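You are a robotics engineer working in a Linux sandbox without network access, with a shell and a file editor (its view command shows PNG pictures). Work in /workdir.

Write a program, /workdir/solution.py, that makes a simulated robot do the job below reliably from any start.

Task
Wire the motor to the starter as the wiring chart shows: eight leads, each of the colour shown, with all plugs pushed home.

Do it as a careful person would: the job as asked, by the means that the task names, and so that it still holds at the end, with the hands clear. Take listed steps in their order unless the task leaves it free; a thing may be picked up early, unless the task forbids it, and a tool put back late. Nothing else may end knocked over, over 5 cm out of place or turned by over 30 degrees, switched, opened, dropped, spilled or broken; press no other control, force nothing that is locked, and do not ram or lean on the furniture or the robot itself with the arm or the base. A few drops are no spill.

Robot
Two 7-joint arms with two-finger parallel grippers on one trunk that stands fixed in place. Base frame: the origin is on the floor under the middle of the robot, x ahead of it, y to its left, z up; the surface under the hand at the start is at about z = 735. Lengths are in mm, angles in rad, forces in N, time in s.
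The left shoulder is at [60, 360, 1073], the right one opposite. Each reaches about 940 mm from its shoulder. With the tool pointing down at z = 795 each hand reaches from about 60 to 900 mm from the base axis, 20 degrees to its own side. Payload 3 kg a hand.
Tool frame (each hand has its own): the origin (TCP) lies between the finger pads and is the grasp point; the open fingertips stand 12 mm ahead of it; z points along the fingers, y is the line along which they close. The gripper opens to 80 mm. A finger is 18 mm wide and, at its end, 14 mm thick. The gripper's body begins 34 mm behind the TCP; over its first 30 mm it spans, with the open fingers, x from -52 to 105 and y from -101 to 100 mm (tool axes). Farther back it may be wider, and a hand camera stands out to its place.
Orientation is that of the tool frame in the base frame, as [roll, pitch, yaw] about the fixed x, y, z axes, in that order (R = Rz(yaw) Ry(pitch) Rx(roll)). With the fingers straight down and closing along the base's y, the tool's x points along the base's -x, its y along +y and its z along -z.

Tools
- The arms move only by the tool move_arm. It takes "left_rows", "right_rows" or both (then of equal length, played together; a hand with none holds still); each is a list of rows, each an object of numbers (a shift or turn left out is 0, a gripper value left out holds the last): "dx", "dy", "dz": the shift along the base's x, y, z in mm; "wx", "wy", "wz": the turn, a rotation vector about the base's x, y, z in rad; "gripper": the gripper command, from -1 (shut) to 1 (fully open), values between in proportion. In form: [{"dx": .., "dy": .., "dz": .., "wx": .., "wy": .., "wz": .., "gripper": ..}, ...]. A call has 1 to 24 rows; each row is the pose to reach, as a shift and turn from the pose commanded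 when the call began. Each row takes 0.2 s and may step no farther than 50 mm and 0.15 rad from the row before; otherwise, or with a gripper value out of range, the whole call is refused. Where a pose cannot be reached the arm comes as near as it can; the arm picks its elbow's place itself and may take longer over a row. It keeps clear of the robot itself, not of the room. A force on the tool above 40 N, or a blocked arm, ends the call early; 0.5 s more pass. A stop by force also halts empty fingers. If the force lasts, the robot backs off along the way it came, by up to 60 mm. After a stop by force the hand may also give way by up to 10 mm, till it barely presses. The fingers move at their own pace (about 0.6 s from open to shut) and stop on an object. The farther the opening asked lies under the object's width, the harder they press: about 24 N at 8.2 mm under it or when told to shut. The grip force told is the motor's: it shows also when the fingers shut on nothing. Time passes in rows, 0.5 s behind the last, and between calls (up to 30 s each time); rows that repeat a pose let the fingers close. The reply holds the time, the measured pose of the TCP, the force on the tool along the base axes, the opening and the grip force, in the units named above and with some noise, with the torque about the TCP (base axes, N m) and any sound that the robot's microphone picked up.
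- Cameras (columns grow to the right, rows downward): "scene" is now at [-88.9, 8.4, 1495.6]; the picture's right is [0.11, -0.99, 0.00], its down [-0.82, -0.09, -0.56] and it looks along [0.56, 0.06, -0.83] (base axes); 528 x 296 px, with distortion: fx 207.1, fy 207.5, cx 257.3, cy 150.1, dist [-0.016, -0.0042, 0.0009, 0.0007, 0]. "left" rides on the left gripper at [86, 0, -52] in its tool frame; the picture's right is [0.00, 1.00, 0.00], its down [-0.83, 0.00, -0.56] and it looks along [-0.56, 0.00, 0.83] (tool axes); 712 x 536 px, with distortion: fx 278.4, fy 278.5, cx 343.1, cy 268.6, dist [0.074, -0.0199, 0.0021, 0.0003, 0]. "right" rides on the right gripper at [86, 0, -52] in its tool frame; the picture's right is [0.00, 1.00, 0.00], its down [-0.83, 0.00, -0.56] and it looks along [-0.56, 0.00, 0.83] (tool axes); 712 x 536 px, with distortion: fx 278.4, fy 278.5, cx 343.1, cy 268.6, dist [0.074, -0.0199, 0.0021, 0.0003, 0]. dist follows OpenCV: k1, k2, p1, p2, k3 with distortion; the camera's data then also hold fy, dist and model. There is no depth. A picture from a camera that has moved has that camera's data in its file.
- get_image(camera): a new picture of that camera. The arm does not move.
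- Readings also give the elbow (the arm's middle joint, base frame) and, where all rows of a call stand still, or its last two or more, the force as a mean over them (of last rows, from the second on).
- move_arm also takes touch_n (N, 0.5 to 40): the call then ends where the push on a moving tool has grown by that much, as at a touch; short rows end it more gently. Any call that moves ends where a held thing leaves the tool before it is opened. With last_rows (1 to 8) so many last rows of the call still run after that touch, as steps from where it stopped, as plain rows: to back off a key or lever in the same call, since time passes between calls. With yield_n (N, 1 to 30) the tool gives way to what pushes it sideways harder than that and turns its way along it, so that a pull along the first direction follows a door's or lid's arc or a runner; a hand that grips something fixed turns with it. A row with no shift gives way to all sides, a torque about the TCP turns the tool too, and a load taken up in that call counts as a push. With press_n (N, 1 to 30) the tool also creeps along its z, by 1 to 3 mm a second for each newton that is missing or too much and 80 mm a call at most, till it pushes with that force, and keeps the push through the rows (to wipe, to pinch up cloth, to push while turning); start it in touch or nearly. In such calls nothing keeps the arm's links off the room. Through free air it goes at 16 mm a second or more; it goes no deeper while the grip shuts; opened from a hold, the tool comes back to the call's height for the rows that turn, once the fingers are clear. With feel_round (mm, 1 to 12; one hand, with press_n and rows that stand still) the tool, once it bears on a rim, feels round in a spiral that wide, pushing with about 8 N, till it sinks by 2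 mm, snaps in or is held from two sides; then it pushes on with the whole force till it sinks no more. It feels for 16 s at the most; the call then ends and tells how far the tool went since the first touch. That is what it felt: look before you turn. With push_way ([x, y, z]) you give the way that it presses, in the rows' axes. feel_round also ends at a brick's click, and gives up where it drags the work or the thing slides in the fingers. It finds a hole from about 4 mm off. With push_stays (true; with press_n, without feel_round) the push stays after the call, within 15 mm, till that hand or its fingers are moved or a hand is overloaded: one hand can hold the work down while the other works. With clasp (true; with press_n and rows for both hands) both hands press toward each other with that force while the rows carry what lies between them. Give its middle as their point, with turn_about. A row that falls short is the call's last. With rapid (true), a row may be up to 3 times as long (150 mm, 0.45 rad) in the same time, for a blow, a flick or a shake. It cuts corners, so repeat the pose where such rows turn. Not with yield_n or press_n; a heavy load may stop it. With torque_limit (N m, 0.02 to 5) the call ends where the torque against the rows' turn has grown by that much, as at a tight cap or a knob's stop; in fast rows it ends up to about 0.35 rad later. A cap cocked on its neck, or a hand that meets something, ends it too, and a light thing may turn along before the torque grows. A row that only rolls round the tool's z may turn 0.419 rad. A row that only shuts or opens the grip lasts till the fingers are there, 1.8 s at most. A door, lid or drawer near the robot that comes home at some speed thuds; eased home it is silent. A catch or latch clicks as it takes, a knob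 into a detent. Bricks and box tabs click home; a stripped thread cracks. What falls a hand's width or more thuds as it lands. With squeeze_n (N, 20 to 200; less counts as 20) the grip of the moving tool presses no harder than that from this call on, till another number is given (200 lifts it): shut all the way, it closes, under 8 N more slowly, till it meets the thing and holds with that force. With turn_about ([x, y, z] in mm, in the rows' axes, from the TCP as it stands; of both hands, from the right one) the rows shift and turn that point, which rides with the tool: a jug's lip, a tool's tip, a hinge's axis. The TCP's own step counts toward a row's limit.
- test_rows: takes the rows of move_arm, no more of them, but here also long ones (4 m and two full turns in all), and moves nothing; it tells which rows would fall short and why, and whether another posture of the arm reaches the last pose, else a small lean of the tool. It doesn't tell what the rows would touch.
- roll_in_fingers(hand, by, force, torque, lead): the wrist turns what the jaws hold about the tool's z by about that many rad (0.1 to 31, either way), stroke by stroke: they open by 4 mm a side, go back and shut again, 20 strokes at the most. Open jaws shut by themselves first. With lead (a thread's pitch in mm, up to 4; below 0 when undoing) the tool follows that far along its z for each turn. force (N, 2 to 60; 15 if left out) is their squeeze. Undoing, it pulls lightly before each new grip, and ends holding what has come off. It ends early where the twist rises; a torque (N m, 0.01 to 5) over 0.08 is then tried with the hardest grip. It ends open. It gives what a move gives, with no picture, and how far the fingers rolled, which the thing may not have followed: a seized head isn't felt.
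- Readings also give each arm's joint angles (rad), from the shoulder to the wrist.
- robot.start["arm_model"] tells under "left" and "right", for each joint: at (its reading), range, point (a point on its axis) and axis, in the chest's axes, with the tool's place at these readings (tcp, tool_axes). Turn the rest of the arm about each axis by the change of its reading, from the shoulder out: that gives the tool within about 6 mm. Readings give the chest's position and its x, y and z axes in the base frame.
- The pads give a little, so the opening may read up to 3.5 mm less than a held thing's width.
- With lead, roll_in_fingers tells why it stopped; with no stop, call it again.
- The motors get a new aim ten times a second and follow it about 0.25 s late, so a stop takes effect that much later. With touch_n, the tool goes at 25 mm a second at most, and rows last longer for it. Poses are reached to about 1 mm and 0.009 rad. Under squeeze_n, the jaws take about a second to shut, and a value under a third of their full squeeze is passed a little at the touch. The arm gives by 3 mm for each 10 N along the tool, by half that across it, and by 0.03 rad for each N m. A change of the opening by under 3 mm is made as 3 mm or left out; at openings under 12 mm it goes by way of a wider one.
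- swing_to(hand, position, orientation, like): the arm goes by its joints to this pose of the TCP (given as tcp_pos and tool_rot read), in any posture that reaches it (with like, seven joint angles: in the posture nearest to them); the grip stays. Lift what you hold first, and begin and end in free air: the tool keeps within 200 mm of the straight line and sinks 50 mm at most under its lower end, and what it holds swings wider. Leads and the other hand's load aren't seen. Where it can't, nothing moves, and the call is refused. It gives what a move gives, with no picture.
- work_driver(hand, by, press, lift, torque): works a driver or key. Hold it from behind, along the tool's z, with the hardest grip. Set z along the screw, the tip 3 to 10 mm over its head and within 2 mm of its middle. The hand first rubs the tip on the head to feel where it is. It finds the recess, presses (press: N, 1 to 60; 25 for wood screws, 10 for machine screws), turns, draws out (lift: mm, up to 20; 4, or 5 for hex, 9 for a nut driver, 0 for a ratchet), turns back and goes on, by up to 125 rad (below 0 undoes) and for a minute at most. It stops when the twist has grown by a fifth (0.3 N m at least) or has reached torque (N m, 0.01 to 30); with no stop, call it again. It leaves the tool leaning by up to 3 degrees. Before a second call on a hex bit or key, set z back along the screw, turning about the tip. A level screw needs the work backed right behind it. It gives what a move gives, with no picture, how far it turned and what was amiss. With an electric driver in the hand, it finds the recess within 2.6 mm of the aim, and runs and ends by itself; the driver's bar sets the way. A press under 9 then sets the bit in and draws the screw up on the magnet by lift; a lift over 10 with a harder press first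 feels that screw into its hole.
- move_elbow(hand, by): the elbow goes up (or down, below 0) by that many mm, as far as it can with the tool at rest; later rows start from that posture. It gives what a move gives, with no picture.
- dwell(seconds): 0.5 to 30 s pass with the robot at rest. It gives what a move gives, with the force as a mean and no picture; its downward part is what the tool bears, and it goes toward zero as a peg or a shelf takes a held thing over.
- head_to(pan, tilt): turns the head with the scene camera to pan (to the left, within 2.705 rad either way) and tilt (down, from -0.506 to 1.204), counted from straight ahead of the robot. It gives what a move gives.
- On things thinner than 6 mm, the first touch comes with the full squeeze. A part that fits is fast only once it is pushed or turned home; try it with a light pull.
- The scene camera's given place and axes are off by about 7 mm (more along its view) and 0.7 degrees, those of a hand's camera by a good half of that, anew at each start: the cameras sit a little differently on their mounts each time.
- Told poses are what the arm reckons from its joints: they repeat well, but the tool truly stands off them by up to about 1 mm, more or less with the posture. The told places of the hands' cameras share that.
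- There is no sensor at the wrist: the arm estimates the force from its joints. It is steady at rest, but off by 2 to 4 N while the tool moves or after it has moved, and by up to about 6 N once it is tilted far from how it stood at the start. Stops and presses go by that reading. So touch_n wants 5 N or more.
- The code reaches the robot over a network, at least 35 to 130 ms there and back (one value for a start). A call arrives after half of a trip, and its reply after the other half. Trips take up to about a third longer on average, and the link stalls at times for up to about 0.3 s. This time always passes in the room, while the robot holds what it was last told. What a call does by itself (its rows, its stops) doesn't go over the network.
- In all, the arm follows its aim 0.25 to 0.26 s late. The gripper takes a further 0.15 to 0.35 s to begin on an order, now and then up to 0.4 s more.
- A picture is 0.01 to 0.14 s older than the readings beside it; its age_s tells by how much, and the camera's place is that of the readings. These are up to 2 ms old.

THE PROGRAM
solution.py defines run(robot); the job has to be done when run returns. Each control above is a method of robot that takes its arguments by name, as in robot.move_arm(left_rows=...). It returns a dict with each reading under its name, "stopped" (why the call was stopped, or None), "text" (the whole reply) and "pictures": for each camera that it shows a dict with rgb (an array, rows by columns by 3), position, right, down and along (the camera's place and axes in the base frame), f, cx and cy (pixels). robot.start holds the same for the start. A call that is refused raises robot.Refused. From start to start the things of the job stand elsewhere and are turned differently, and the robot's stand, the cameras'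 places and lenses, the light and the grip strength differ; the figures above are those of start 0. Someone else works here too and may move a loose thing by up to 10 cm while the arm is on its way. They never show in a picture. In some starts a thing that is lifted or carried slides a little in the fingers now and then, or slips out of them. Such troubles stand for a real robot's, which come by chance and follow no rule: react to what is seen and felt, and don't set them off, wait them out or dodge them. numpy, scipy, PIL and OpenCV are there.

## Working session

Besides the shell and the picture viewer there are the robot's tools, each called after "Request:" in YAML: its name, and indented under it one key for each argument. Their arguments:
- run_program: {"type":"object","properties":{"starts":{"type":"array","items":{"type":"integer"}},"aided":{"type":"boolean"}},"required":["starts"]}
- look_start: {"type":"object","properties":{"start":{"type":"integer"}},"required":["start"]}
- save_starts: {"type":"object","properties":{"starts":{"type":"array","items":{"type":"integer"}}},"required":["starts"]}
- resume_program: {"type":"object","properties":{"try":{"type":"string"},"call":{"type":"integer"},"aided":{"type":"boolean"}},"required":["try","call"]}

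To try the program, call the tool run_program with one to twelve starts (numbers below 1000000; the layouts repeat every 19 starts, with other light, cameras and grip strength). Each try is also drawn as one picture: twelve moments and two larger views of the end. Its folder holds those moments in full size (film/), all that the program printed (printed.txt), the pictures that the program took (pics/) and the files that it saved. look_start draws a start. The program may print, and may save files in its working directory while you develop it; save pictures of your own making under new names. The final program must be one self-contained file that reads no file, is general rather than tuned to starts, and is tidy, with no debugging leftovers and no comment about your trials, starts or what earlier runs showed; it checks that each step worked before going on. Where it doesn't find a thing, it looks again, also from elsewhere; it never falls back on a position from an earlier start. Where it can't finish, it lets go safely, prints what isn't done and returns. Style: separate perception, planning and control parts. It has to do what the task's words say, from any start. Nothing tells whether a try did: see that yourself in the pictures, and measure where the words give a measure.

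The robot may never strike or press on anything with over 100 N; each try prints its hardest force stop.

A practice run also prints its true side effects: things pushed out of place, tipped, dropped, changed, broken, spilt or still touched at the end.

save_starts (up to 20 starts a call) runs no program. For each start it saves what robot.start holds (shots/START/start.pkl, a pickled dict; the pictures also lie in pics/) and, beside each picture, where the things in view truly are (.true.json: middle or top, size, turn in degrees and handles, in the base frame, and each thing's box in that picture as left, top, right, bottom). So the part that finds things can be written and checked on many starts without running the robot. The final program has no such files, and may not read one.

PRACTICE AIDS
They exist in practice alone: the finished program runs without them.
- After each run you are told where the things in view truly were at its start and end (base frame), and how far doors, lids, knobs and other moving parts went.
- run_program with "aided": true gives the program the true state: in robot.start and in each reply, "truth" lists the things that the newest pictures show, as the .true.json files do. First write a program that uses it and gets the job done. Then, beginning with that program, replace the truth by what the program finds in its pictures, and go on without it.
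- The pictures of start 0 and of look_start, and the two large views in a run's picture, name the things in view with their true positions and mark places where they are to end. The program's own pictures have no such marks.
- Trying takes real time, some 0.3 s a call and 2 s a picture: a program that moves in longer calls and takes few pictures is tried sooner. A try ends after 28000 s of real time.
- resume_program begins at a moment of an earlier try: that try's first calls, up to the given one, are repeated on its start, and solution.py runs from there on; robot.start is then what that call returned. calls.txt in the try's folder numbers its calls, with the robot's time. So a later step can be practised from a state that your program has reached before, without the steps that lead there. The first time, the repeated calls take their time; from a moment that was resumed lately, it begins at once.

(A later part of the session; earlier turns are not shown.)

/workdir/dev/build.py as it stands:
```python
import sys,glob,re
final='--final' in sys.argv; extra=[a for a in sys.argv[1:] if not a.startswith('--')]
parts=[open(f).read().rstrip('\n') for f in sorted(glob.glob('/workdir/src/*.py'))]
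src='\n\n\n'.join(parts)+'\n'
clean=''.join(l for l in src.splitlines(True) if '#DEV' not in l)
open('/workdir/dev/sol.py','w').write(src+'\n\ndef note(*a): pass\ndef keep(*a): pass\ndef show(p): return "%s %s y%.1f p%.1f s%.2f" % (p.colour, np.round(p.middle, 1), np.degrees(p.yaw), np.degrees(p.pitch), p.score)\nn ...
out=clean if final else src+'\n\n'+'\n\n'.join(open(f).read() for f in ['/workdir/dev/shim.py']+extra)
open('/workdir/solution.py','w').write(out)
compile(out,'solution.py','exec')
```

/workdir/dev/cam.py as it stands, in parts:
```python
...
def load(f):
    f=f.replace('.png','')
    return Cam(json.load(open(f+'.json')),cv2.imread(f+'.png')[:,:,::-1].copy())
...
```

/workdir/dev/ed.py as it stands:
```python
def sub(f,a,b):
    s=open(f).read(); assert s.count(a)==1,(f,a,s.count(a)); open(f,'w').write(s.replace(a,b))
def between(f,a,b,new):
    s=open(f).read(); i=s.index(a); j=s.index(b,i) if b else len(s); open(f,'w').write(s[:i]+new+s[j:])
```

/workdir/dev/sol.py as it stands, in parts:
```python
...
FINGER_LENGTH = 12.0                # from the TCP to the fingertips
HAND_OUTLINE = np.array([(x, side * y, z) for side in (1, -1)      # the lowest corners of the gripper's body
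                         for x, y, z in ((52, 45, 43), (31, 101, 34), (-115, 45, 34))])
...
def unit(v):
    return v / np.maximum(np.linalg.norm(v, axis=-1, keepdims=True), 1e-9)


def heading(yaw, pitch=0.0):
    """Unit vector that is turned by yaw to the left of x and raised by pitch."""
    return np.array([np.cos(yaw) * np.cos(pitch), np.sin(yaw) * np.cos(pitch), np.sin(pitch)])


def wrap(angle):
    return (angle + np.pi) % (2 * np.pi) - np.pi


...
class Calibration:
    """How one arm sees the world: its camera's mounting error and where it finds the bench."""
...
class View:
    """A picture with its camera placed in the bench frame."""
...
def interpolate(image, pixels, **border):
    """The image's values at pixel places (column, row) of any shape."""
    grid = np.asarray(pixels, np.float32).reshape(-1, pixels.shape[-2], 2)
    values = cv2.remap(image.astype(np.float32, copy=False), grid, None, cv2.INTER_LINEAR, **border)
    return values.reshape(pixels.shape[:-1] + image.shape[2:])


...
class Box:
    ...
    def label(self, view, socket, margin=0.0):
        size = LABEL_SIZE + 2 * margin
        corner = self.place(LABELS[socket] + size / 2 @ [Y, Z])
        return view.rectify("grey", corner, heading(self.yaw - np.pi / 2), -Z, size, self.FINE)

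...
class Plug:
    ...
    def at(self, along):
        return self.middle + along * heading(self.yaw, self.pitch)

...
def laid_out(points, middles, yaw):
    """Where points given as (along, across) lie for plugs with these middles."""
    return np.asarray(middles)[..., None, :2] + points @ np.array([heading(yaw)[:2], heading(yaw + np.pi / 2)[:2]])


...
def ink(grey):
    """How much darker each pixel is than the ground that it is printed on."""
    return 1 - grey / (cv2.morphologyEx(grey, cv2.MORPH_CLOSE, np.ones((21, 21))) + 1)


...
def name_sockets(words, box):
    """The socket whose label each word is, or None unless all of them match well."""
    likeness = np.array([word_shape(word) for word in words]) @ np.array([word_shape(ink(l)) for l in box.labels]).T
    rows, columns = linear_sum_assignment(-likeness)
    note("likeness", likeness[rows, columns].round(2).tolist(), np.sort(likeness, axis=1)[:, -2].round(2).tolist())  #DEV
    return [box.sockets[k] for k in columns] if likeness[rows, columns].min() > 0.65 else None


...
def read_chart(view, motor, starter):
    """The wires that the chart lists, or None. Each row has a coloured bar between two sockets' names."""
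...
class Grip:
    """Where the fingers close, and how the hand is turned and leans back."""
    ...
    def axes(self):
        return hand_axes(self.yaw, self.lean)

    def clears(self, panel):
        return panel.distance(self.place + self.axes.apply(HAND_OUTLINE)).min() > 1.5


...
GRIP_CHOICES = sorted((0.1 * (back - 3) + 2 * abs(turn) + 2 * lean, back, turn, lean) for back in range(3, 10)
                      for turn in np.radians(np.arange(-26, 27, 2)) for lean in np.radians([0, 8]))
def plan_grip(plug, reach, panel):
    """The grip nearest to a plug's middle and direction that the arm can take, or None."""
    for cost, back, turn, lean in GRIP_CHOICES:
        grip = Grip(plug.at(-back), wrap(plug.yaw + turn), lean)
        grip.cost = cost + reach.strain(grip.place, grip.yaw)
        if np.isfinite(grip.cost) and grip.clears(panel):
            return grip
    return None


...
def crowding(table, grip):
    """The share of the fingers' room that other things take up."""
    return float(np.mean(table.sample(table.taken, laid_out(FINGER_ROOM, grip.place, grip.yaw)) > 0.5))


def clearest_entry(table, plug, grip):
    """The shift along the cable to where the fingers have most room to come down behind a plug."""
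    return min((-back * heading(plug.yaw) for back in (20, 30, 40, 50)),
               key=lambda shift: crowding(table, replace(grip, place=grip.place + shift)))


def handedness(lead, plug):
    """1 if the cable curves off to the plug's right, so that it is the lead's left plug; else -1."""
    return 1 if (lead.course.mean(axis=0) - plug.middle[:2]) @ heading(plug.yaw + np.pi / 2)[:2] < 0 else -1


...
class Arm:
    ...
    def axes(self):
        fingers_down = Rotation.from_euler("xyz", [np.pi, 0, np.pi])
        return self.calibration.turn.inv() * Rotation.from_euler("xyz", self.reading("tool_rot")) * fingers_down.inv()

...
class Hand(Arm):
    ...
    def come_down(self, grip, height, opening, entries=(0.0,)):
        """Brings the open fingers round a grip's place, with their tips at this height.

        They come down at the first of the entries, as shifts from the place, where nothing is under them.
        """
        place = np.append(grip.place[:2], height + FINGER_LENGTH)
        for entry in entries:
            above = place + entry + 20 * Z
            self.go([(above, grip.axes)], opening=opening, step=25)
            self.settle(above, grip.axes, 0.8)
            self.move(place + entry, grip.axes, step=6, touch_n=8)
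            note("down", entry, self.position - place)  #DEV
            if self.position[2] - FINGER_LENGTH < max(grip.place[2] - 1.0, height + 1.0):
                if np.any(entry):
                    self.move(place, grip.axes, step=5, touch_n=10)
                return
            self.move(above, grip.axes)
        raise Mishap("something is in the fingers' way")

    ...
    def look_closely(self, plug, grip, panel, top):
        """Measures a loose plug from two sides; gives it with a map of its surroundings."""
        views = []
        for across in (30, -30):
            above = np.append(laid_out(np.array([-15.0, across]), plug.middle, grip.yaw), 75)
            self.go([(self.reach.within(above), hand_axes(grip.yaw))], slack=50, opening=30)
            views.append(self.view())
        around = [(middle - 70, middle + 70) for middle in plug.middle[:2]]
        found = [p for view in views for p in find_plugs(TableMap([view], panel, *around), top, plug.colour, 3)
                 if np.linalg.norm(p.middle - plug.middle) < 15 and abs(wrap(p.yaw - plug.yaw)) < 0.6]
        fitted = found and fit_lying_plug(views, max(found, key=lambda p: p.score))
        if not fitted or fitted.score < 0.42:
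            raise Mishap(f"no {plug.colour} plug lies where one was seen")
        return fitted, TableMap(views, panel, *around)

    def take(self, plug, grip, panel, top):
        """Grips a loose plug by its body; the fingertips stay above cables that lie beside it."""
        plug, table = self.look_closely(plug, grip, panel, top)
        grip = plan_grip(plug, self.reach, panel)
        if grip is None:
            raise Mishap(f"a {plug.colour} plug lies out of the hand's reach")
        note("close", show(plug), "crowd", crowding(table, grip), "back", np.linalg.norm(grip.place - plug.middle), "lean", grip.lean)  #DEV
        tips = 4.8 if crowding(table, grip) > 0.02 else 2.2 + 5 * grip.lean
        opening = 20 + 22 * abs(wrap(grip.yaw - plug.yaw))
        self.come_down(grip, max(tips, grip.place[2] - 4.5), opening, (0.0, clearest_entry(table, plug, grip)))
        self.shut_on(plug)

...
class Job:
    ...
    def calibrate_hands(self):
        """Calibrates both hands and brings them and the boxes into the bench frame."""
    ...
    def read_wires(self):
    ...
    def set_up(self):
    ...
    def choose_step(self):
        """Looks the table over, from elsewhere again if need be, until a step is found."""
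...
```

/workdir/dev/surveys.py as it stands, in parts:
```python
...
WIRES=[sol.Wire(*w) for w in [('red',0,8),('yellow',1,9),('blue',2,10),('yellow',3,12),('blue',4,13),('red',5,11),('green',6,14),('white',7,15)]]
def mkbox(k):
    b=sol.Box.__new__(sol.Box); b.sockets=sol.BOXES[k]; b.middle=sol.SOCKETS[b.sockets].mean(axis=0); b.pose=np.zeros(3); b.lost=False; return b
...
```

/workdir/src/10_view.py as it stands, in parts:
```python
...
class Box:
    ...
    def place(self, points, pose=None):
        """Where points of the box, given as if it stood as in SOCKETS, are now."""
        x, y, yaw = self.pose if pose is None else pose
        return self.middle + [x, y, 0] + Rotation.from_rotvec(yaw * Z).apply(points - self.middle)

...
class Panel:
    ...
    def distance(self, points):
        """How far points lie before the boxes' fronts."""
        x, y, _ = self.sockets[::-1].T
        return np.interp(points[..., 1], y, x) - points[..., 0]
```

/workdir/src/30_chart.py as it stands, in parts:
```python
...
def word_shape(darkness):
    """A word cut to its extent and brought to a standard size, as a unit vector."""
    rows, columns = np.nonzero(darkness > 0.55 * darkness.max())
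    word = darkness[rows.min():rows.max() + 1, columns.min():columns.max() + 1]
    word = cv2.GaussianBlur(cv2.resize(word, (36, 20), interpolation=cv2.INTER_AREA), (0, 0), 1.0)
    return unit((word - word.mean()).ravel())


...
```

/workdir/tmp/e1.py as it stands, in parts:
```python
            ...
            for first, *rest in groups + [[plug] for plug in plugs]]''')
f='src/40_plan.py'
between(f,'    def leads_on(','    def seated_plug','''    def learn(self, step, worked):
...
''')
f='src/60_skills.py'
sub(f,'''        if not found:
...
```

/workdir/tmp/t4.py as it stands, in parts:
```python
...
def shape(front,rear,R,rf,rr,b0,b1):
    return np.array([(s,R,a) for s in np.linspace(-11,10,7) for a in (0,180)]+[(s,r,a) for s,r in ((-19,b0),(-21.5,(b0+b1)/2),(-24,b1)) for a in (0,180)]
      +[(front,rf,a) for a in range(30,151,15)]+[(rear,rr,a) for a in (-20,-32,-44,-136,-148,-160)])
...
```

```bash
cd /workdir && grep -E "^(STEP|MISHAP|held)" runs/035_start100/dev.txt | sed 's/array//g' | cut -c1-150 | sed -n 14,70p; echo; grep -E "^(STEP|MISHAP|held|close|shut)" runs/035_start110/dev.txt | sed 's/array//g' | cut -c1-150 | awk '/MISHAP/{f=1} {a[NR]=$0} END{for(i=1;i<=NR;i++) if(a[i]~/MISHAP/){s=i;break}; for(i=s-9;i<=NR && i<s+50;i++) print a[i]}'
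```

```text
STEP -1 red [-207. -132.    6.] y-90 p0.0 s1.02 -> 11 [] cost 0.02
held red [ 2.4  0.  -8. ] y0 p-0.1 s0.75 | firm red [ 2.7  1.  -8.3] y0 p-1.0 s0.97
STEP 1 blue [-72. 198.   6.] y-15 p0.0 s1.19 -> 4 [([-79.6, 112. , 140. ])] cost 8.48
held blue [ 2.9  0.  -8.9] y0 p-0.3 s0.71 | firm blue [ 3.  -0.3 -8.9] y0 p-0.4 s0.99
STEP -1 blue [-171. -114.    6.] y-82 p0.0 s1.18 -> 13 [] cost 0.00
held blue [ 2.6  0.  -7.4] y0 p-0.3 s0.74 | firm blue [ 2.3  1.5 -7.5] y0 p-0.5 s1.01
STEP 1 red [-88.5 318.    6. ] y82 p0.0 s0.99 -> 8 [([-80.5, -21.4, 140. ])] cost 1.19
MISHAP the left hand did not get where it was sent
STEP 1 red [-88.5 318.    6. ] y82 p0.0 s0.98 -> 8 [([-80.7, -22. , 140. ])] cost 5.20
MISHAP the left hand did not get where it was sent
STEP 1 green [-67.5 454.5   6. ] y-22 p0.0 s1.14 -> 6 [([-78.9,  51.3, 140. ])] cost 8.96
held green [ 2.8  0.  -8. ] y0 p-0.3 s0.70 | firm green [ 2.4 -0.5 -8.6] y-0 p-0.9 s0.99
STEP -1 green [-190.5 -199.5    6. ] y-90 p0.0 s1.06 -> 14 [] cost 0.00
held green [ 2.5  0.  -8.5] y0 p0.2 s0.73 | firm green [ 2.9  1.1 -8.3] y0 p-0.1 s1.02
STEP 1 red [-88.5 318.    6. ] y82 p0.0 s0.97 -> 8 [([-80.3, -21.4, 140. ])] cost 9.36
MISHAP the left hand did not get where it was sent
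STEP 1 red [-88.5 318.    6. ] y82 p0.0 s0.98 -> 8 [([-80.1, -22.3, 140. ])] cost 13.35
MISHAP the left hand did not get where it was sent
STEP 1 Grip(place=([-121.8,  234.7,    4. ]), yaw=np.float64(0.5236147431633658), lean=0.0, cost=14.0) -> None [([-140.6,  449. ,   40. ])] cost 16.59
STEP 1 yellow [-87. 513.   6.] y7 p0.0 s1.18 -> 9 [([-79.8, -52.4, 140. ])] cost 0.00
held yellow [ 2.7  0.  -7.3] y0 p0.4 s0.64 | firm yellow [ 2.6 -0.5 -7. ] y0 p0.4 s1.04
STEP 1 yellow [-211.5  115.5    6. ] y82 p0.0 s1.11 -> 1 [] cost 0.00
held yellow [ 3.1  0.  -7.1] y0 p-3.1 s0.67 | firm yellow [ 3.3 -0.1 -7.1] y0 p-3.7 s1.04
STEP -1 blue [ -78. -567.    6.] y0 p0.0 s1.25 -> 10 [([-78.8, -82.3, 140. ])] cost 0.87
held blue [ 2.9  0.  -8.2] y0 p-0.2 s0.70 | firm blue [ 2.7  0.8 -8.5] y-0 p-1.1 s0.98
STEP 1 blue [-211.5   85.5    6. ] y82 p0.0 s1.17 -> 2 [] cost 0.00
held blue [ 3.2  0.  -8.5] y0 p-0.3 s0.74 | firm blue [ 3.2 -0.4 -8.5] y0 p-0.3 s0.99
STEP -1 yellow [ -51.  -451.5    6. ] y7 p0.0 s1.22 -> 12 [([ -79.9, -141.2,  140. ])] cost 0.91
held yellow [ 2.9  0.  -8.4] y0 p0.3 s0.59 | firm yellow [ 2.9  0.9 -8.3] y0 p0.5 s1.07
STEP 1 yellow [-205.5  121.5    6. ] y98 p0.0 s1.11 -> 3 [] cost 0.00
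held yellow [ 3.   0.  -7.8] y0 p0.1 s0.66 | firm yellow [ 3.4 -0.4 -7.5] y0 p0.0 s1.04
STEP 1 Grip(place=([-64.4, 348.5,   4. ]), yaw=np.float64(-0.19198621771937774), lean=0.0, cost=12.4) -> None [([-139.5,  459. ,   40. ])] cost 15.00
STEP 1 red [-94.5 460.5   6. ] y-7 p0.0 s1.12 -> 0 [([-79.5, 231.3, 140. ])] cost 0.00
held red [ 3.4  0.  -7.6] y0 p-18.3 s0.68 | firm red [-0.5  0.4 -9.1] y1 p-32.8 s0.90
MISHAP a red plug has slid too far in the fingers
STEP 1 red [-112.5  441.     6. ] y-7 p0.0 s1.10 -> 8 [([-79.3, -21.2, 140. ])] cost 0.00
held red [ 2.9  0.  -7.6] y0 p0.1 s0.72 | firm red [ 3.6 -0.4 -7.6] y-0 p-0.4 s0.96
STEP 1 red [-135.  135.    6.] y15 p0.0 s1.11 -> 0 [] cost 2.00
held red [  3.3   0.  -11. ] y0 p0.2 s0.71 | firm red [  3.9  -0.5 -11.3] y-0 p-0.8 s0.99

held green [ 3.3  0.  -8.3] y0 p0.2 s0.76 | firm green [ 3.5  0.6 -8.4] y0 p-0.2 s1.00
STEP -1 red [ -76.5 -535.5    6. ] y0 p0.0 s1.15 -> 11 [([ -78.9, -110.7,  140. ])] cost 0.78
close red [ -81.4 -534.9    6.2] y1 p-3.9 s0.78 crowd 0.00 back 3.00 lean 0.00
shut 10.50 38.10
held red [ 2.8  0.  -9.1] y0 p-4.2 s0.78 | firm red [ 2.6  0.4 -9.4] y-0 p-4.7 s0.98
STEP 1 red [-205.5   58.5    6. ] y82 p0.0 s1.04 -> 5 [] cost 0.02
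close red [-205.4   60.5    6. ] y81 p-0.0 s0.74 crowd 0.00 back 3.00 lean 0.00
shut 10.50 37.80
held red [ 3.1  0.  -8.8] y0 p0.1 s0.74 | firm red [  2.3  -0.6 -10.5] y0 p11.6 s0.85
MISHAP a red plug has slid too far in the fingers
STEP -1 red [-204.   60.    6.] y82 p0.0 s1.06 -> 5 [] cost 3.29
close red [-204.9   60.3    6.9] y81 p4.2 s0.76 crowd 0.00 back 3.00 lean 0.00
shut 10.50 38.40
held red [ 2.9  0.  -7.4] y0 p4.1 s0.76 | firm red [  0.2   0.3 -10.1] y0 p9.3 s0.88
STEP -1 red [ -12.7 -110.2   34. ] y-1 p0.0 s1.00 -> 5 [([-74.5,  81.3, 140. ])] cost 9.21
shut 10.50 37.70
held red [ 3.2  0.  -7.5] y0 p-0.2 s0.74 | firm red [ 3.1  0.5 -7.9] y-0 p-1.0 s0.96
STEP 1 red [-8.8 80.5 34. ] y2 p0.0 s1.00 -> 11 [([ -78.4, -110.6,  140. ])] cost 8.78
shut 10.70 37.70
held red [ 3.2  0.  -7.2] y0 p-0.1 s0.72 | firm red [ 2.5 -0.2 -7.8] y0 p-0.0 s0.95
STEP 1 red [-195.   90.    6.] y82 p0.0 s1.10 -> 5 [] cost 0.05
close red [-197.5   90.8    9. ] y90 p10.2 s0.73 crowd 0.00 back 3.00 lean 0.00
shut 10.70 37.60
held red [ 2.5  0.  -7.4] y0 p10.1 s0.73 | firm red [ 3.4 -0.3 -8.1] y0 p15.5 s1.09
MISHAP a red plug has slid too far in the fingers
STEP -1 red [-193.5   88.5    6. ] y75 p0.0 s1.11 -> 5 [] cost 3.36
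close red [-195.5   90.6    8.5] y82 p9.8 s0.74 crowd 0.00 back 3.00 lean 0.00
shut 10.70 38.30
held red [ 2.5  0.  -6.8] y0 p9.9 s0.74 | firm red [ 3.   0.4 -7.6] y0 p18.8 s1.09
MISHAP a red plug has slid too far in the fingers
STEP 1 red [-190.5   87.     6. ] y68 p0.0 s1.09 -> 5 [] cost 6.54
close red [-193.4   87.1    8.9] y74 p10.6 s0.73 crowd 0.00 back 3.00 lean 0.00
shut 10.50 38.40
held red [ 3.   0.  -7.1] y0 p10.6 s0.73 | firm red [ 4.4 -0.3 -7.7] y0 p16.9 s1.09
MISHAP a red plug has slid too far in the fingers
STEP -1 red [ -12.7 -111.8   34. ] y-1 p0.0 s1.00 -> 5 [([-74.9,  79.8, 140. ])] cost 9.19
shut 10.50 38.50
held red [ 2.5  0.  -7.5] y0 p0.1 s0.73 | firm red [ 2.6  0.4 -8. ] y-0 p-0.8 s0.98
STEP 1 red [-8.6 81.  34. ] y2 p0.0 s1.00 -> 11 [([ -78.1, -110.1,  140. ])] cost 8.78
shut 10.50 38.10
held red [ 3.2  0.  -8.3] y0 p0.4 s0.71 | firm red [ 3.1 -0.5 -8.7] y-0 p0.0 s0.95
STEP 1 red [-201.    73.5    6. ] y82 p0.0 s1.12 -> 5 [] cost 0.05
close red [-201.7   75.6    8.1] y84 p8.1 s0.75 crowd 0.00 back 3.00 lean 0.00
shut 10.70 37.80
held red [ 2.8  0.  -6.6] y0 p8.3 s0.75 | firm red [ 3.6 -0.3 -7.2] y-0 p12.3 s1.08
MISHAP a red plug has slid too far in the fingers
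STEP -1 red [-199.5   72.     6. ] y75 p0.0 s1.09 -> 5 [] cost 3.31
close red [-200.7   75.1    8.1] y81 p8.6 s0.75 crowd 0.00 back 3.00 lean 0.00
shut 10.70 37.70
held red [ 2.   0.  -7.3] y0 p8.4 s0.75 | firm red [ 1.9  0.5 -7.8] y0 p13.3 s1.10
MISHAP a red plug has slid too far in the fingers
STEP 1 red [-199.5   67.5    6. ] y75 p0.0 s1.08 -> 5 [] cost 6.54
close red [-199.8   69.     8.3] y75 p7.8 s0.75 crowd 0.00 back 3.00 lean 0.00
shut 10.70 37.60
held red [ 3.9  0.  -7.2] y0 p7.6 s0.75 | firm red [ 4.6 -0.3 -8.3] y-0 p15.1 s1.07
MISHAP a red plug has slid too far in the fingers
STEP -1 red [ -12.4 -112.    34. ] y-1 p0.0 s1.00 -> 5 [([-74.7,  79.5, 140. ])] cost 9.19
shut 10.70 37.70
held red [ 3.1  0.  -6.7] y0 p0.2 s0.72 | firm red [ 2.9  0.3 -7.2] y-0 p-0.4 s0.98
```

```bash
cd /workdir && grep -E "^(STEP|SURVEY|shut on)" runs/035_start100/dev.txt | sed "s/array//g; s/[(),']//g; s/\.0//g; s/np.float64//g" | cut -c1-170 | awk 'NR<=12 || (NR>=27 && NR<=33) || (NR>=43 && NR<=50)'
```

```text
SURVEY [] [red 2 5 red 2 4 yellow 2 0 yellow 2 0 blue 2 9 blue 2 5 green 2 0 white 2 9]
STEP 1 yellow [-73.5  79.5   6. ] y0 p0 s1.21 -> None [[-85.6 569.   40. ]] cost 9.25
SURVEY [] [red 2 4 red 2 4 yellow 2 0 yellow 2 0 blue 2 10 blue 2 5 green 2 14 white 2 9]
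STEP -1 blue [-150. -210.    6.] y-22 p0 s1.22 -> None [[ -85.4 -567.    40. ]] cost 14.80
SURVEY [] [red 2 0 red 2 4 yellow 2 0 yellow 2 0 blue 2 10 blue 2 0 green 2 14 white 2 0]
STEP -1 red [ -42. -168.    6.] y0 p0 s1.10 -> None [[ -85.4 -335.    40. ]] cost 5.96
SURVEY [] [red 2 4 red 2 0 yellow 2 4 yellow 2 0 blue 2 9 blue 2 0 green 2 13 white 2 0]
STEP 1 white [-45.  -22.5   6. ] y15 p0 s1.13 -> 7 [[-80.1  21.5 140. ]] cost 1.22
SURVEY [7] [red 2 0 red 2 5 yellow 2 0 yellow 2 4 blue 2 0 blue 2 9 green 2 13 white 1 0]
STEP -1 white [-232.5 -183.     6. ] y-98 p0 s17 -> 15 [] cost 00
SURVEY [7] [red 2 4 red 2 0 yellow 2 4 yellow 2 0 blue 2 10 blue 2 0 green 2 13 white 1 0]
SURVEY [7] [red 2 5 red 2 0 yellow 2 4 yellow 2 0 blue 2 9 blue 2 0 green 2 13 white 1 0]
SURVEY [4 5 7 11 13 15] [red 2 0 yellow 2 0 yellow 2 0 blue 2 0 green 2 15]
STEP 1 red [-88.5 318.    6. ] y82 p0 s0.98 -> 8 [[-80.7 -22.  140. ]] cost 5.20
SURVEY [4 5 7 11 13 15] [red 2 0 yellow 2 0 yellow 2 0 blue 2 0 green 2 14]
STEP 1 green [-67.5 454.5   6. ] y-22 p0 s1.14 -> 6 [[-78.9  51.3 140. ]] cost 8.96
SURVEY [4 5 6 7 11 13 15] [red 2 0 yellow 2 0 yellow 2 0 blue 2 0 green 1 0]
STEP -1 green [-190.5 -199.5    6. ] y-90 p0 s16 -> 14 [] cost 00
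SURVEY [4 5 6 7 11 13 14 15] [red 2 0 yellow 2 0 yellow 2 0 blue 2 0]
STEP 1 yellow [-211.5  115.5    6. ] y82 p0 s1.11 -> 1 [] cost 00
SURVEY [1 4 5 6 7 9 11 13 14 15] [red 2 0 yellow 2 0 blue 2 0]
STEP -1 blue [ -78. -567.    6.] y0 p0 s1.25 -> 10 [[-78.8 -82.3 140. ]] cost 0.87
SURVEY [1 4 5 6 7 9 10 11 13 14 15] [red 2 0 yellow 2 0 blue 1 0]
STEP 1 blue [-211.5   85.5    6. ] y82 p0 s1.17 -> 2 [] cost 00
SURVEY [1 2 4 5 6 7 9 10 11 13 14 15] [red 2 0 yellow 2 0]
STEP -1 yellow [ -51.  -451.5    6. ] y7 p0 s1.22 -> 12 [[ -79.9 -141.2  140. ]] cost 0.91
SURVEY [1 2 4 5 6 7 9 10 11 12 13 14 15] [red 2 0 yellow 1 0]
```

View /workdir/runs/035_start100/film.png

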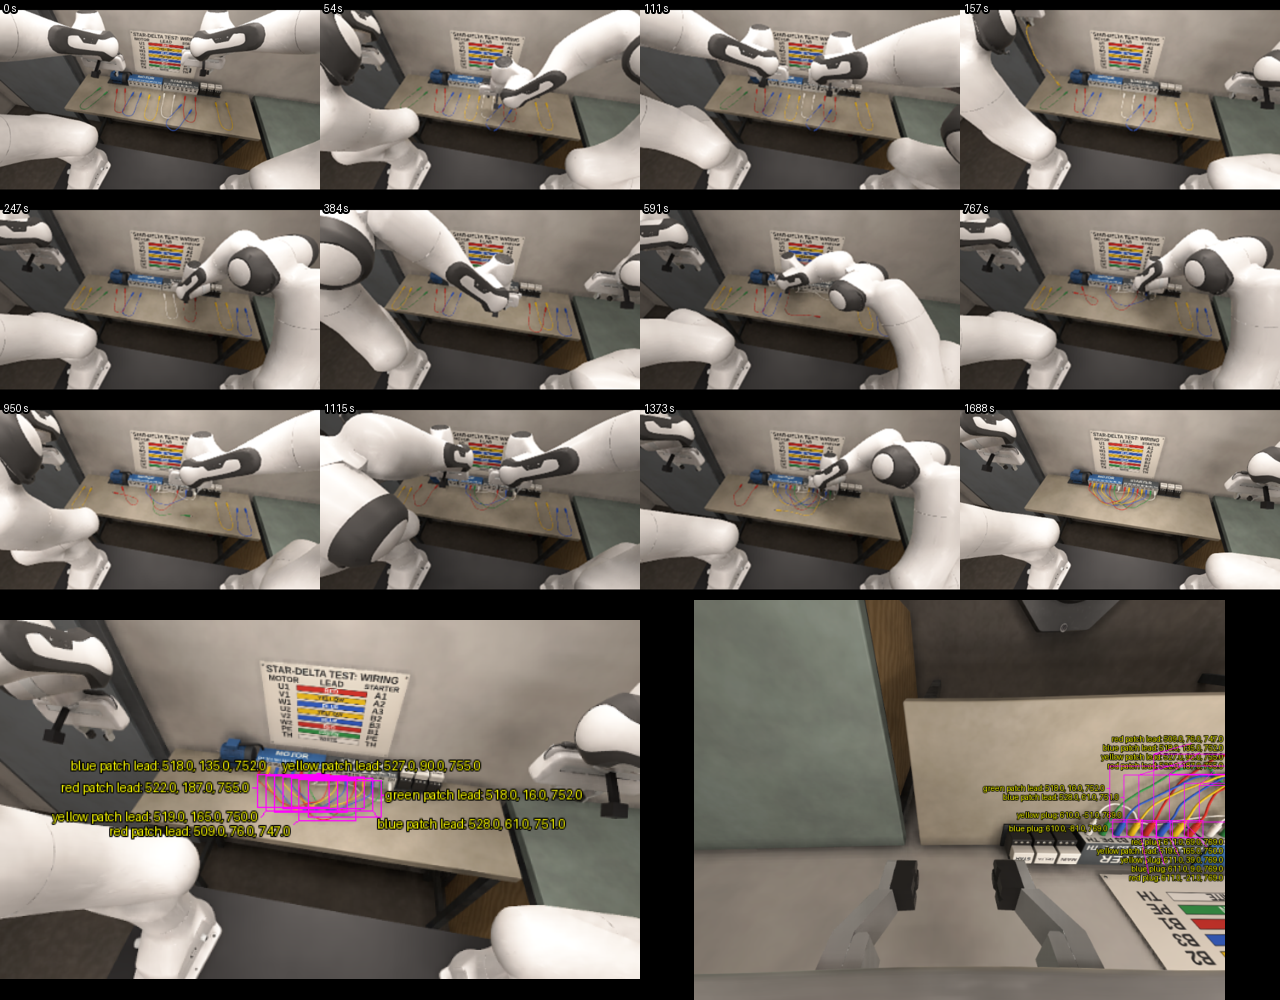

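```bash
cd /workdir && cat > tmp/e2.py <<'E'
import sys; sys.path.insert(0,'dev')
from ed import *
f='src/40_plan.py'
sub(f,'''    def clears(self, panel):
        return panel.distance(self.place + self.axes.apply(HAND_OUTLINE)).min() > 1.5
''','''    def clearance(self, panel):
        return panel.distance(self.place + self.axes.apply(HAND_OUTLINE)).min()

    def clears(self, panel):
        return self.clearance(panel) > 1.5
''')
sub(f,'''    """The grip nearest to a plug's middle and direction that the arm can take, or None."""
    for cost, back, turn, lean in GRIP_CHOICES:
        grip = Grip(plug.at(-back), wrap(plug.yaw + turn), lean)
''','''    """The grip nearest to a plug's middle and direction that the arm can take, or None.

    A plug that its cable holds aslant tips farther between the fingers, so they lean somewhat more.
    """
    for cost, back, turn, lean in GRIP_CHOICES:
        grip = Grip(plug.at(-back), wrap(plug.yaw + turn), lean or np.clip(1.3 * plug.pitch, -0.25, 0.22))
''')
between(f,'def clearest_entry(','def handedness','''def clearest_entry(table, panel, plug, grip):
    """The shift along the cable to where the fingers have most room to come down behind a plug."""
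    entries = [replace(grip, place=grip.place - back * heading(plug.yaw)) for back in (20, 30, 40, 50)]
    entries = [entry for entry in entries if entry.clears(panel)]
    return min(entries, key=lambda entry: crowding(table, entry), default=grip).place - grip.place


def viewpoints(plug, yaw, panel):
    """Two places for the hand above a plug's two sides, where it does not stand over the boxes."""
    places = np.column_stack([laid_out(np.array([[-15.0, 30], [-15, -30]]), plug.middle, yaw), [75, 75]])
    return places + min(0, *(Grip(place, yaw).clearance(panel) for place in places)) * X


''')
f='src/60_skills.py'
sub(f,'''        for across in (30, -30):
            above = np.append(laid_out(np.array([-15.0, across]), plug.middle, grip.yaw), 75)
''','''        for above in viewpoints(plug, grip.yaw, panel):
''')
sub(f,'''        place = np.append(grip.place[:2], height + FINGER_LENGTH)
''','''        place = grip.place + (height + FINGER_LENGTH - grip.place[2]) * grip.axes.apply(Z) / np.cos(grip.lean)
''')
sub(f,'''2.2 + 5 * grip.lean
''','''2.2 + 5 * abs(grip.lean)
''')
sub(f,'''        self.come_down(grip, max(tips, grip.place[2] - 4.5), opening, (0.0, clearest_entry(table, plug, grip)))
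''','''        entries = (0.0, clearest_entry(table, panel, plug, grip))
        self.come_down(grip, max(tips, grip.place[2] - 4.5), opening, entries)
''')
E
python3 tmp/e2.py; cat > tmp/x_setup.py <<'E'
def run(robot):
    job = Job(robot)
    job.calibrate_hands()
    pickle.dump([b.labels for b in (job.panel.motor, job.panel.starter)], open('labels.pkl', 'wb'))
    print(job.read_wires() is not None)
E
python3 dev/build.py tmp/x_setup.py && python3 - <<'E'
import sys; sys.path.insert(0,'/workdir/dev')
import sol,numpy as np
g=sol.Grip(np.array([0,0,6.]),0.0,0.2); print(g.axes.apply(sol.Z), g.axes.apply(sol.X))
print(sol.laid_out(np.array([[-15.0, 30], [-15, -30]]), np.array([1,2,3.]), 0.0))
E
grep -n "def rectify" -B2 -A14 src/10_view.py; sed -n '/^class Panel/,$p' src/10_view.py
```

```text
[-0.2  0.   1. ] [1.  0.  0.2]
[[-14.  32.]
 [-14. -28.]]
77-        return interpolate(self.layer(name), pixels, borderMode=cv2.BORDER_REPLICATE)
78-
79:    def rectify(self, name, corner, right, down, size, step):
80-        """The layer as it lies on a plane, from corner on over size (width, height)."""
81-        return self.sample(name, self.project(plane_grid(corner, right, down, size, step)))
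82-
83-
84-def interpolate(image, pixels, **border):
85-    """The image's values at pixel places (column, row) of any shape."""
86-    grid = np.asarray(pixels, np.float32).reshape(-1, pixels.shape[-2], 2)
87-    values = cv2.remap(image.astype(np.float32, copy=False), grid, None, cv2.INTER_LINEAR, **border)
88-    return values.reshape(pixels.shape[:-1] + image.shape[2:])
89-
90-
91-def brightest(rgb):
92-    return np.maximum(np.maximum(rgb[..., 0], rgb[..., 1]), rgb[..., 2])
93-
class Panel:
    """The two terminal boxes as they now stand."""
    motor: Box
    starter: Box

    def box_of(self, socket):
        return self.motor if socket in self.motor.sockets else self.starter

    @property
    def sockets(self):
        return np.vstack([box.place(SOCKETS[box.sockets]) for box in (self.motor, self.starter)])

    def distance(self, points):
        """How far points lie before the boxes' fronts."""
        x, y, _ = self.sockets[::-1].T
        return np.interp(points[..., 1], y, x) - points[..., 0]
```

Request:
run_program:
  starts: [103]
  aided: true

```text
start 103: the program ran to its end; ended at 80 s after 64 calls; force stops 0; side effects: none; picture: runs/036_start103/film.png
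truly, at the start (base frame, mm): red patch lead middle [487.0, 349.0, 738.0]; red plug middle [602.0, 384.0, 741.0], turned 89.0 degrees; red plug middle [601.0, 312.0, 741.0], turned 89.0 degrees; yellow patch lead middle [457.0, -234.0, 737.0]; yellow plug middle [575.0, -214.0, 741.0], turned 82.0 degrees; yellow plug middle [565.0, -285.0, 741.0], turned 82.0 degrees; blue patch lead middle [514.0, 310.0, 738.0]; blue plug middle [627.0, 347.0, 741.0], turned 90.0 degrees; blue plug middle [627.0, 275.0, 741.0], turned 90.0 degrees; yellow patch lead middle [473.0, 202.0, 738.0]; yellow plug middle [586.0, 242.0, 741.0], turned 92.0 degrees; yellow plug middle [588.0, 170.0, 741.0], turned 92.0 degrees; blue patch lead middle [421.0, 57.0, 738.0]; blue plug middle [540.0, 67.0, 741.0], turned 78.0 degrees; blue plug middle [523.0, -3.0, 741.0], turned 77.0 degrees; red patch lead middle [447.0, -74.0, 737.0]
truly, at the end (base frame, mm): red patch lead middle [487.0, 349.0, 738.0]; yellow patch lead middle [457.0, -234.0, 737.0]; yellow plug middle [575.0, -214.0, 741.0], turned 82.0 degrees; yellow plug middle [565.0, -285.0, 741.0], turned 82.0 degrees; blue patch lead middle [514.0, 310.0, 738.0]; yellow patch lead middle [473.0, 202.0, 738.0]; yellow plug middle [588.0, 170.0, 741.0], turned 92.0 degrees; blue patch lead middle [421.0, 57.0, 738.0]; blue plug middle [540.0, 67.0, 741.0], turned 78.0 degrees; blue plug middle [523.0, -3.0, 741.0], turned 77.0 degrees; red patch lead middle [447.0, -74.0, 737.0]; red plug middle [561.0, -38.0, 741.0], turned 90.0 degrees; red plug middle [561.0, -109.0, 741.0], turned 90.0 degrees; green patch lead middle [506.0, 452.0, 738.0]; white patch lead middle [509.0, 76.0, 738.0]; white plug middle [622.0, 113.0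, 741.0], turned 90.0 degrees
True
```

```bash
cd /workdir && sed -i 's/\.round(2)\.tolist()/.astype(float).round(2).tolist()/g' src/30_chart.py && grep -E "likeness|chart" runs/036_start103/dev.txt | python3 -c "
import sys,re
for l in sys.stdin: print(re.sub(r'(\d\.\d\d)\d+',r'\1',l.strip())[:150])"; python3 - <<'E'
import sys; sys.path.insert(0,'/workdir/dev')
import sol,numpy as np,pickle,cv2,logs
lab=pickle.load(open('/workdir/runs/036_start103/labels.pkl','rb'))
rows=[]
for b in lab:
    rows.append(np.hstack([np.pad(l,2) for l in b])); rows.append(np.hstack([np.pad(255*(sol.ink(l)>0.55*sol.ink(l).max()),2) for l in b]))
im=cv2.resize(np.vstack(rows).clip(0,255).astype(np.uint8),None,fx=2,fy=2)
L=logs.load('036_start103'); print(len(L))
p=logs.img(L[8])[60:400]
im=cv2.cvtColor(im,cv2.COLOR_GRAY2BGR); p=cv2.resize(p,(im.shape[1],int(p.shape[0]*im.shape[1]/p.shape[1])))
cv2.imwrite('/workdir/tmp/s0.png',np.vstack([im,p]))
E
```

```text
likeness [0.94, 0.95, 0.94, 0.98, 0.99, 0.97, 0.93, 0.97] [0.73, 0.70, 0.77, 0.75, 0.68, 0.75, 0.02, -0.03]
likeness [0.99, 0.97, 0.98, 0.98, 0.98, 0.98, 0.98, 0.99] [0.72, 0.81, 0.83, 0.81, 0.81, 0.68, 0.23, -0.0]
chart [('red', 0, 8), ('yellow', 1, 9), ('blue', 2, 10), ('yellow', 3, 12), ('blue', 4, 13), ('red', 5, 11), ('green', 6, 14), ('white', 7, 15)]
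19
```

View /workdir/tmp/s0.png

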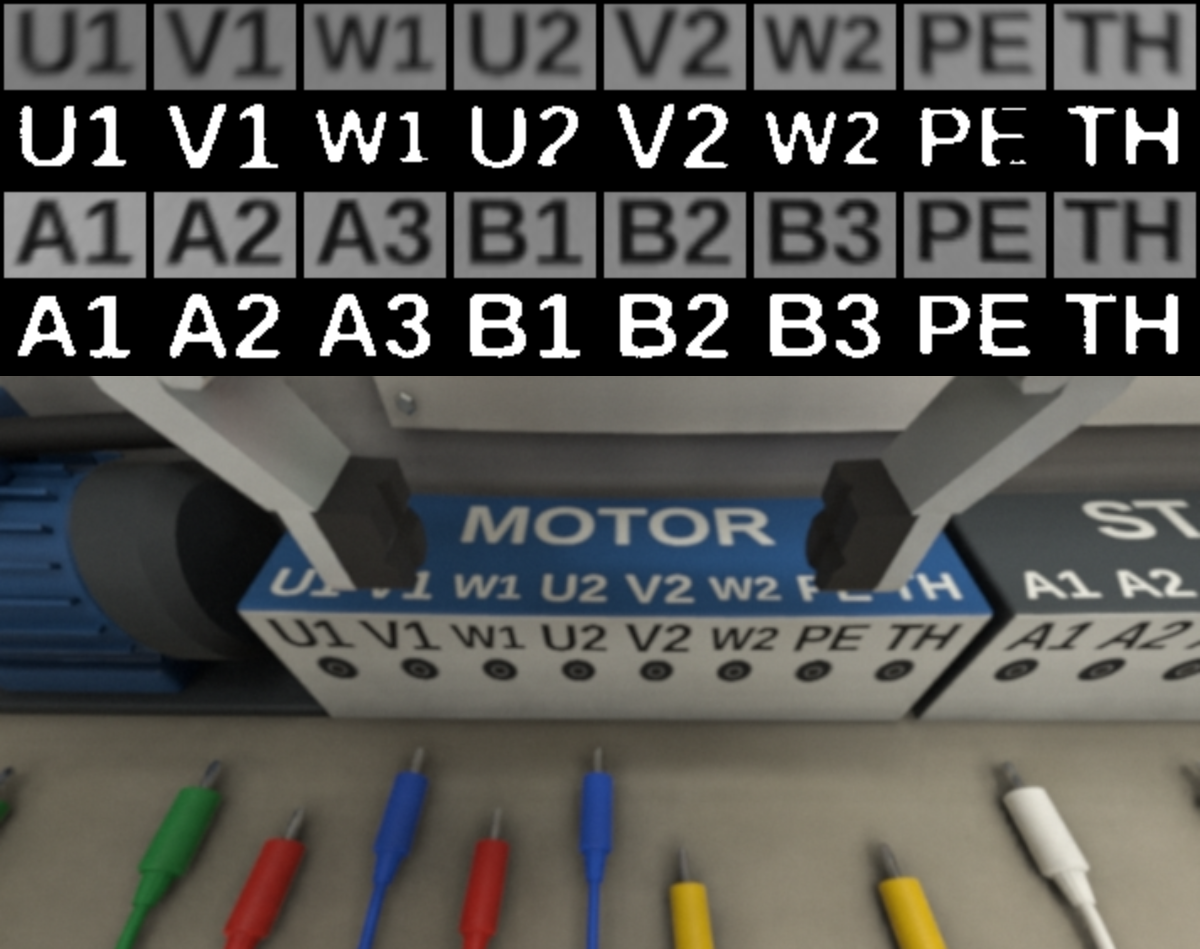

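```bash
cd /workdir && cat > tmp/w1.py <<'E'
import sys,glob,re,copy; sys.path.insert(0,'/workdir/dev')
import sol,numpy as np,cv2,logs
from surveys import mkbox,WIRES
from scipy.optimize import linear_sum_assignment
old=sol.word_shape
def moments(floor,span,sm):
    def f(d):
        w=np.maximum(d-floor*d.max(),0); cells=np.stack(np.indices(d.shape)[::-1],-1)
        m=np.average(cells.reshape(-1,2),0,w.ravel()); s=np.sqrt(np.average((cells.reshape(-1,2)-m)**2,0,w.ravel()))
        g=np.stack(np.meshgrid(np.linspace(-span,span,36),np.linspace(-span,span,20)),-1)
        word=cv2.GaussianBlur(sol.interpolate(d,m+s*g,borderMode=cv2.BORDER_REPLICATE),(0,0),sm)
        return sol.unit((word-word.mean()).ravel())
    return f
def thr(t):
    def f(darkness):
        rows,columns=np.nonzero(cv2.GaussianBlur(darkness,(0,0),1.0)>t*cv2.GaussianBlur(darkness,(0,0),1.0).max())
        word=darkness[rows.min():rows.max()+1,columns.min():columns.max()+1]
        word=cv2.GaussianBlur(cv2.resize(word,(36,20),interpolation=cv2.INTER_AREA),(0,0),1.0)
        return sol.unit((word-word.mean()).ravel())
    return f
F={'old':old,'t.4':thr(.4),'m.2':moments(.2,1.8,1.0),'m.3':moments(.3,1.8,1.0),'m.2s':moments(.2,1.7,0.7)}
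rng=np.random.default_rng(0); res={}
def deg(e,cal,s):
    p=dict(e['pic']); im=p['rgb'].astype(np.float32)
    if s: im=cv2.GaussianBlur(im,(0,0),s)+rng.normal(0,2,im.shape)
    p['rgb']=im.clip(0,255).astype(np.uint8); return sol.View(p,sol.Calibration(*cal))
for f in sorted(glob.glob('runs/*/log.pkl')):
    d=f[:-8]
    try: txt=open(d+'/dev.txt').read()
    except: continue
    if txt.count('boxpose')!=2 or txt.count('\nchart')!=1 or 'PIC 18 left' not in txt: continue
    L=logs.load('/workdir/'+d)
    if len(L)<19: continue
    poses=[np.array([*map(float,m[0].split()),np.radians(float(m[1]))]) for m in re.findall(r'boxpose \[(.*)\] (.*)',txt)]
    calr=next((e['cal'] for e in L[18:] if e['arm']=='right'),None)
    for s in (0,0.6,1.0):
        B=[]
        for k,(e,cal) in enumerate(((L[8],L[18]['cal']),(L[17],calr or L[17]['cal']))):
            b=mkbox(k); b.pose=poses[k]; v=deg(e,cal,s); b.labels=[b.label(v,i) for i in b.sockets]; B.append(b)
        got=[]
        sol.name_sockets=lambda words,box: got.append((words,box)) or None
        sol.read_chart(deg(L[18],L[18]['cal'],s),*B)
        if not got: print(d,s,'no rows'); continue
        for (words,box),order in list(zip(got,([w.motor for w in WIRES],[w.starter-8 for w in WIRES])))[:2 if calr else 1]:
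            for n,fn in F.items():
                M=(np.array([fn(w) for w in words])@np.array([fn(sol.ink(l)) for l in box.labels]).T)[:,order]
                dg=np.diag(M); sw=dg[:,None]+dg[None]-M-M.T+9*np.eye(8)
                res.setdefault((s,n),[]).append((dg.min(),sw.min()))
for k,v in res.items(): v=np.array(v); print(k,len(v),np.round(np.percentile(v[:,0],[0,5,50]),2).tolist(),np.round(np.percentile(v[:,1],[0,5,50]),2).tolist())
E
python3 tmp/w1.py 2>&1 | tail -25
```

```text
(0, 'old') 1 [0.94, 0.94, 0.94] [0.4, 0.4, 0.4]
(0, 't.4') 1 [0.95, 0.95, 0.95] [0.39, 0.39, 0.39]
(0, 'm.2') 1 [0.93, 0.93, 0.93] [0.34, 0.34, 0.34]
(0, 'm.3') 1 [0.88, 0.88, 0.88] [0.33, 0.33, 0.33]
(0, 'm.2s') 1 [0.91, 0.91, 0.91] [0.39, 0.39, 0.39]
(0.6, 'old') 1 [0.78, 0.78, 0.78] [0.25, 0.25, 0.25]
(0.6, 't.4') 1 [0.94, 0.94, 0.94] [0.37, 0.37, 0.37]
(0.6, 'm.2') 1 [0.92, 0.92, 0.92] [0.33, 0.33, 0.33]
(0.6, 'm.3') 1 [0.87, 0.87, 0.87] [0.31, 0.31, 0.31]
(0.6, 'm.2s') 1 [0.9, 0.9, 0.9] [0.37, 0.37, 0.37]
(1.0, 'old') 1 [0.27, 0.27, 0.27] [0.26, 0.26, 0.26]
(1.0, 't.4') 1 [0.88, 0.88, 0.88] [0.35, 0.35, 0.35]
(1.0, 'm.2') 1 [0.87, 0.87, 0.87] [0.31, 0.31, 0.31]
(1.0, 'm.3') 1 [0.8, 0.8, 0.8] [0.28, 0.28, 0.28]
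(1.0, 'm.2s') 1 [0.84, 0.84, 0.84] [0.35, 0.35, 0.35]
```

```bash
cd /workdir && for f in runs/*/log.pkl; do d=$(dirname $f); echo -n "$(basename $d):$(grep -c ^PIC $d/dev.txt 2>/dev/null),$(grep -c ^boxpose $d/dev.txt 2>/dev/null),$(grep -c ^chart $d/dev.txt 2>/dev/null) "; done; echo; grep -vE "^move" runs/022_start28/dev.txt | cut -c1-90 | sed -n 1,45p | tr '\n' '|'
```

```text
004_start0:,, 005_start0:,, 006_start0:,, 007_start0:,, 008_start0:,, 009_start1:,, 009_start10:,, 009_start11:,, 009_start12:,, 009_start2:,, 009_start3:,, 009_start4:,, 009_start5:,, 009_start6:,, 009_start7:,, 009_start8:,, 009_start9:,, 010_start0:0,0,0 010_start12:0,0,0 014_start7:9,0,0 016_start10:4,0,0 017_start10:1,0,0 018_start10:1,0,0 019_start10:1,0,0 021_start11:17,0,0 022_start11:0,0,0 022_start17:0,0,0 022_start19:0,0,0 022_start2:0,0,0 022_start20:0,0,0 022_start22:0,0,0 022_start23:0,0,0 022_start24:0,0,0 022_start25:0,0,0 022_start28:0,0,0 022_start30:0,0,0 022_start33:0,0,0 024_start33:22,2,4 028_start47:30,0,0 036_start103:19,2,1 
```

```bash
cd /workdir && python3 - <<'E'
import sys; sys.path.insert(0,'dev')
from ed import *
sub('src/30_chart.py','''    rows, columns = np.nonzero(darkness > 0.55 * darkness.max())
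''','''    smooth = cv2.GaussianBlur(darkness, (0, 0), 1.0)
    rows, columns = np.nonzero(smooth > 0.4 * smooth.max())
''')
E
cat > tmp/x_setup.py <<'E'
def run(robot):
    job = Job(robot)
    job.set_up()
    job.choose_step()
E
python3 dev/build.py tmp/x_setup.py
```

```text
(no output)
```

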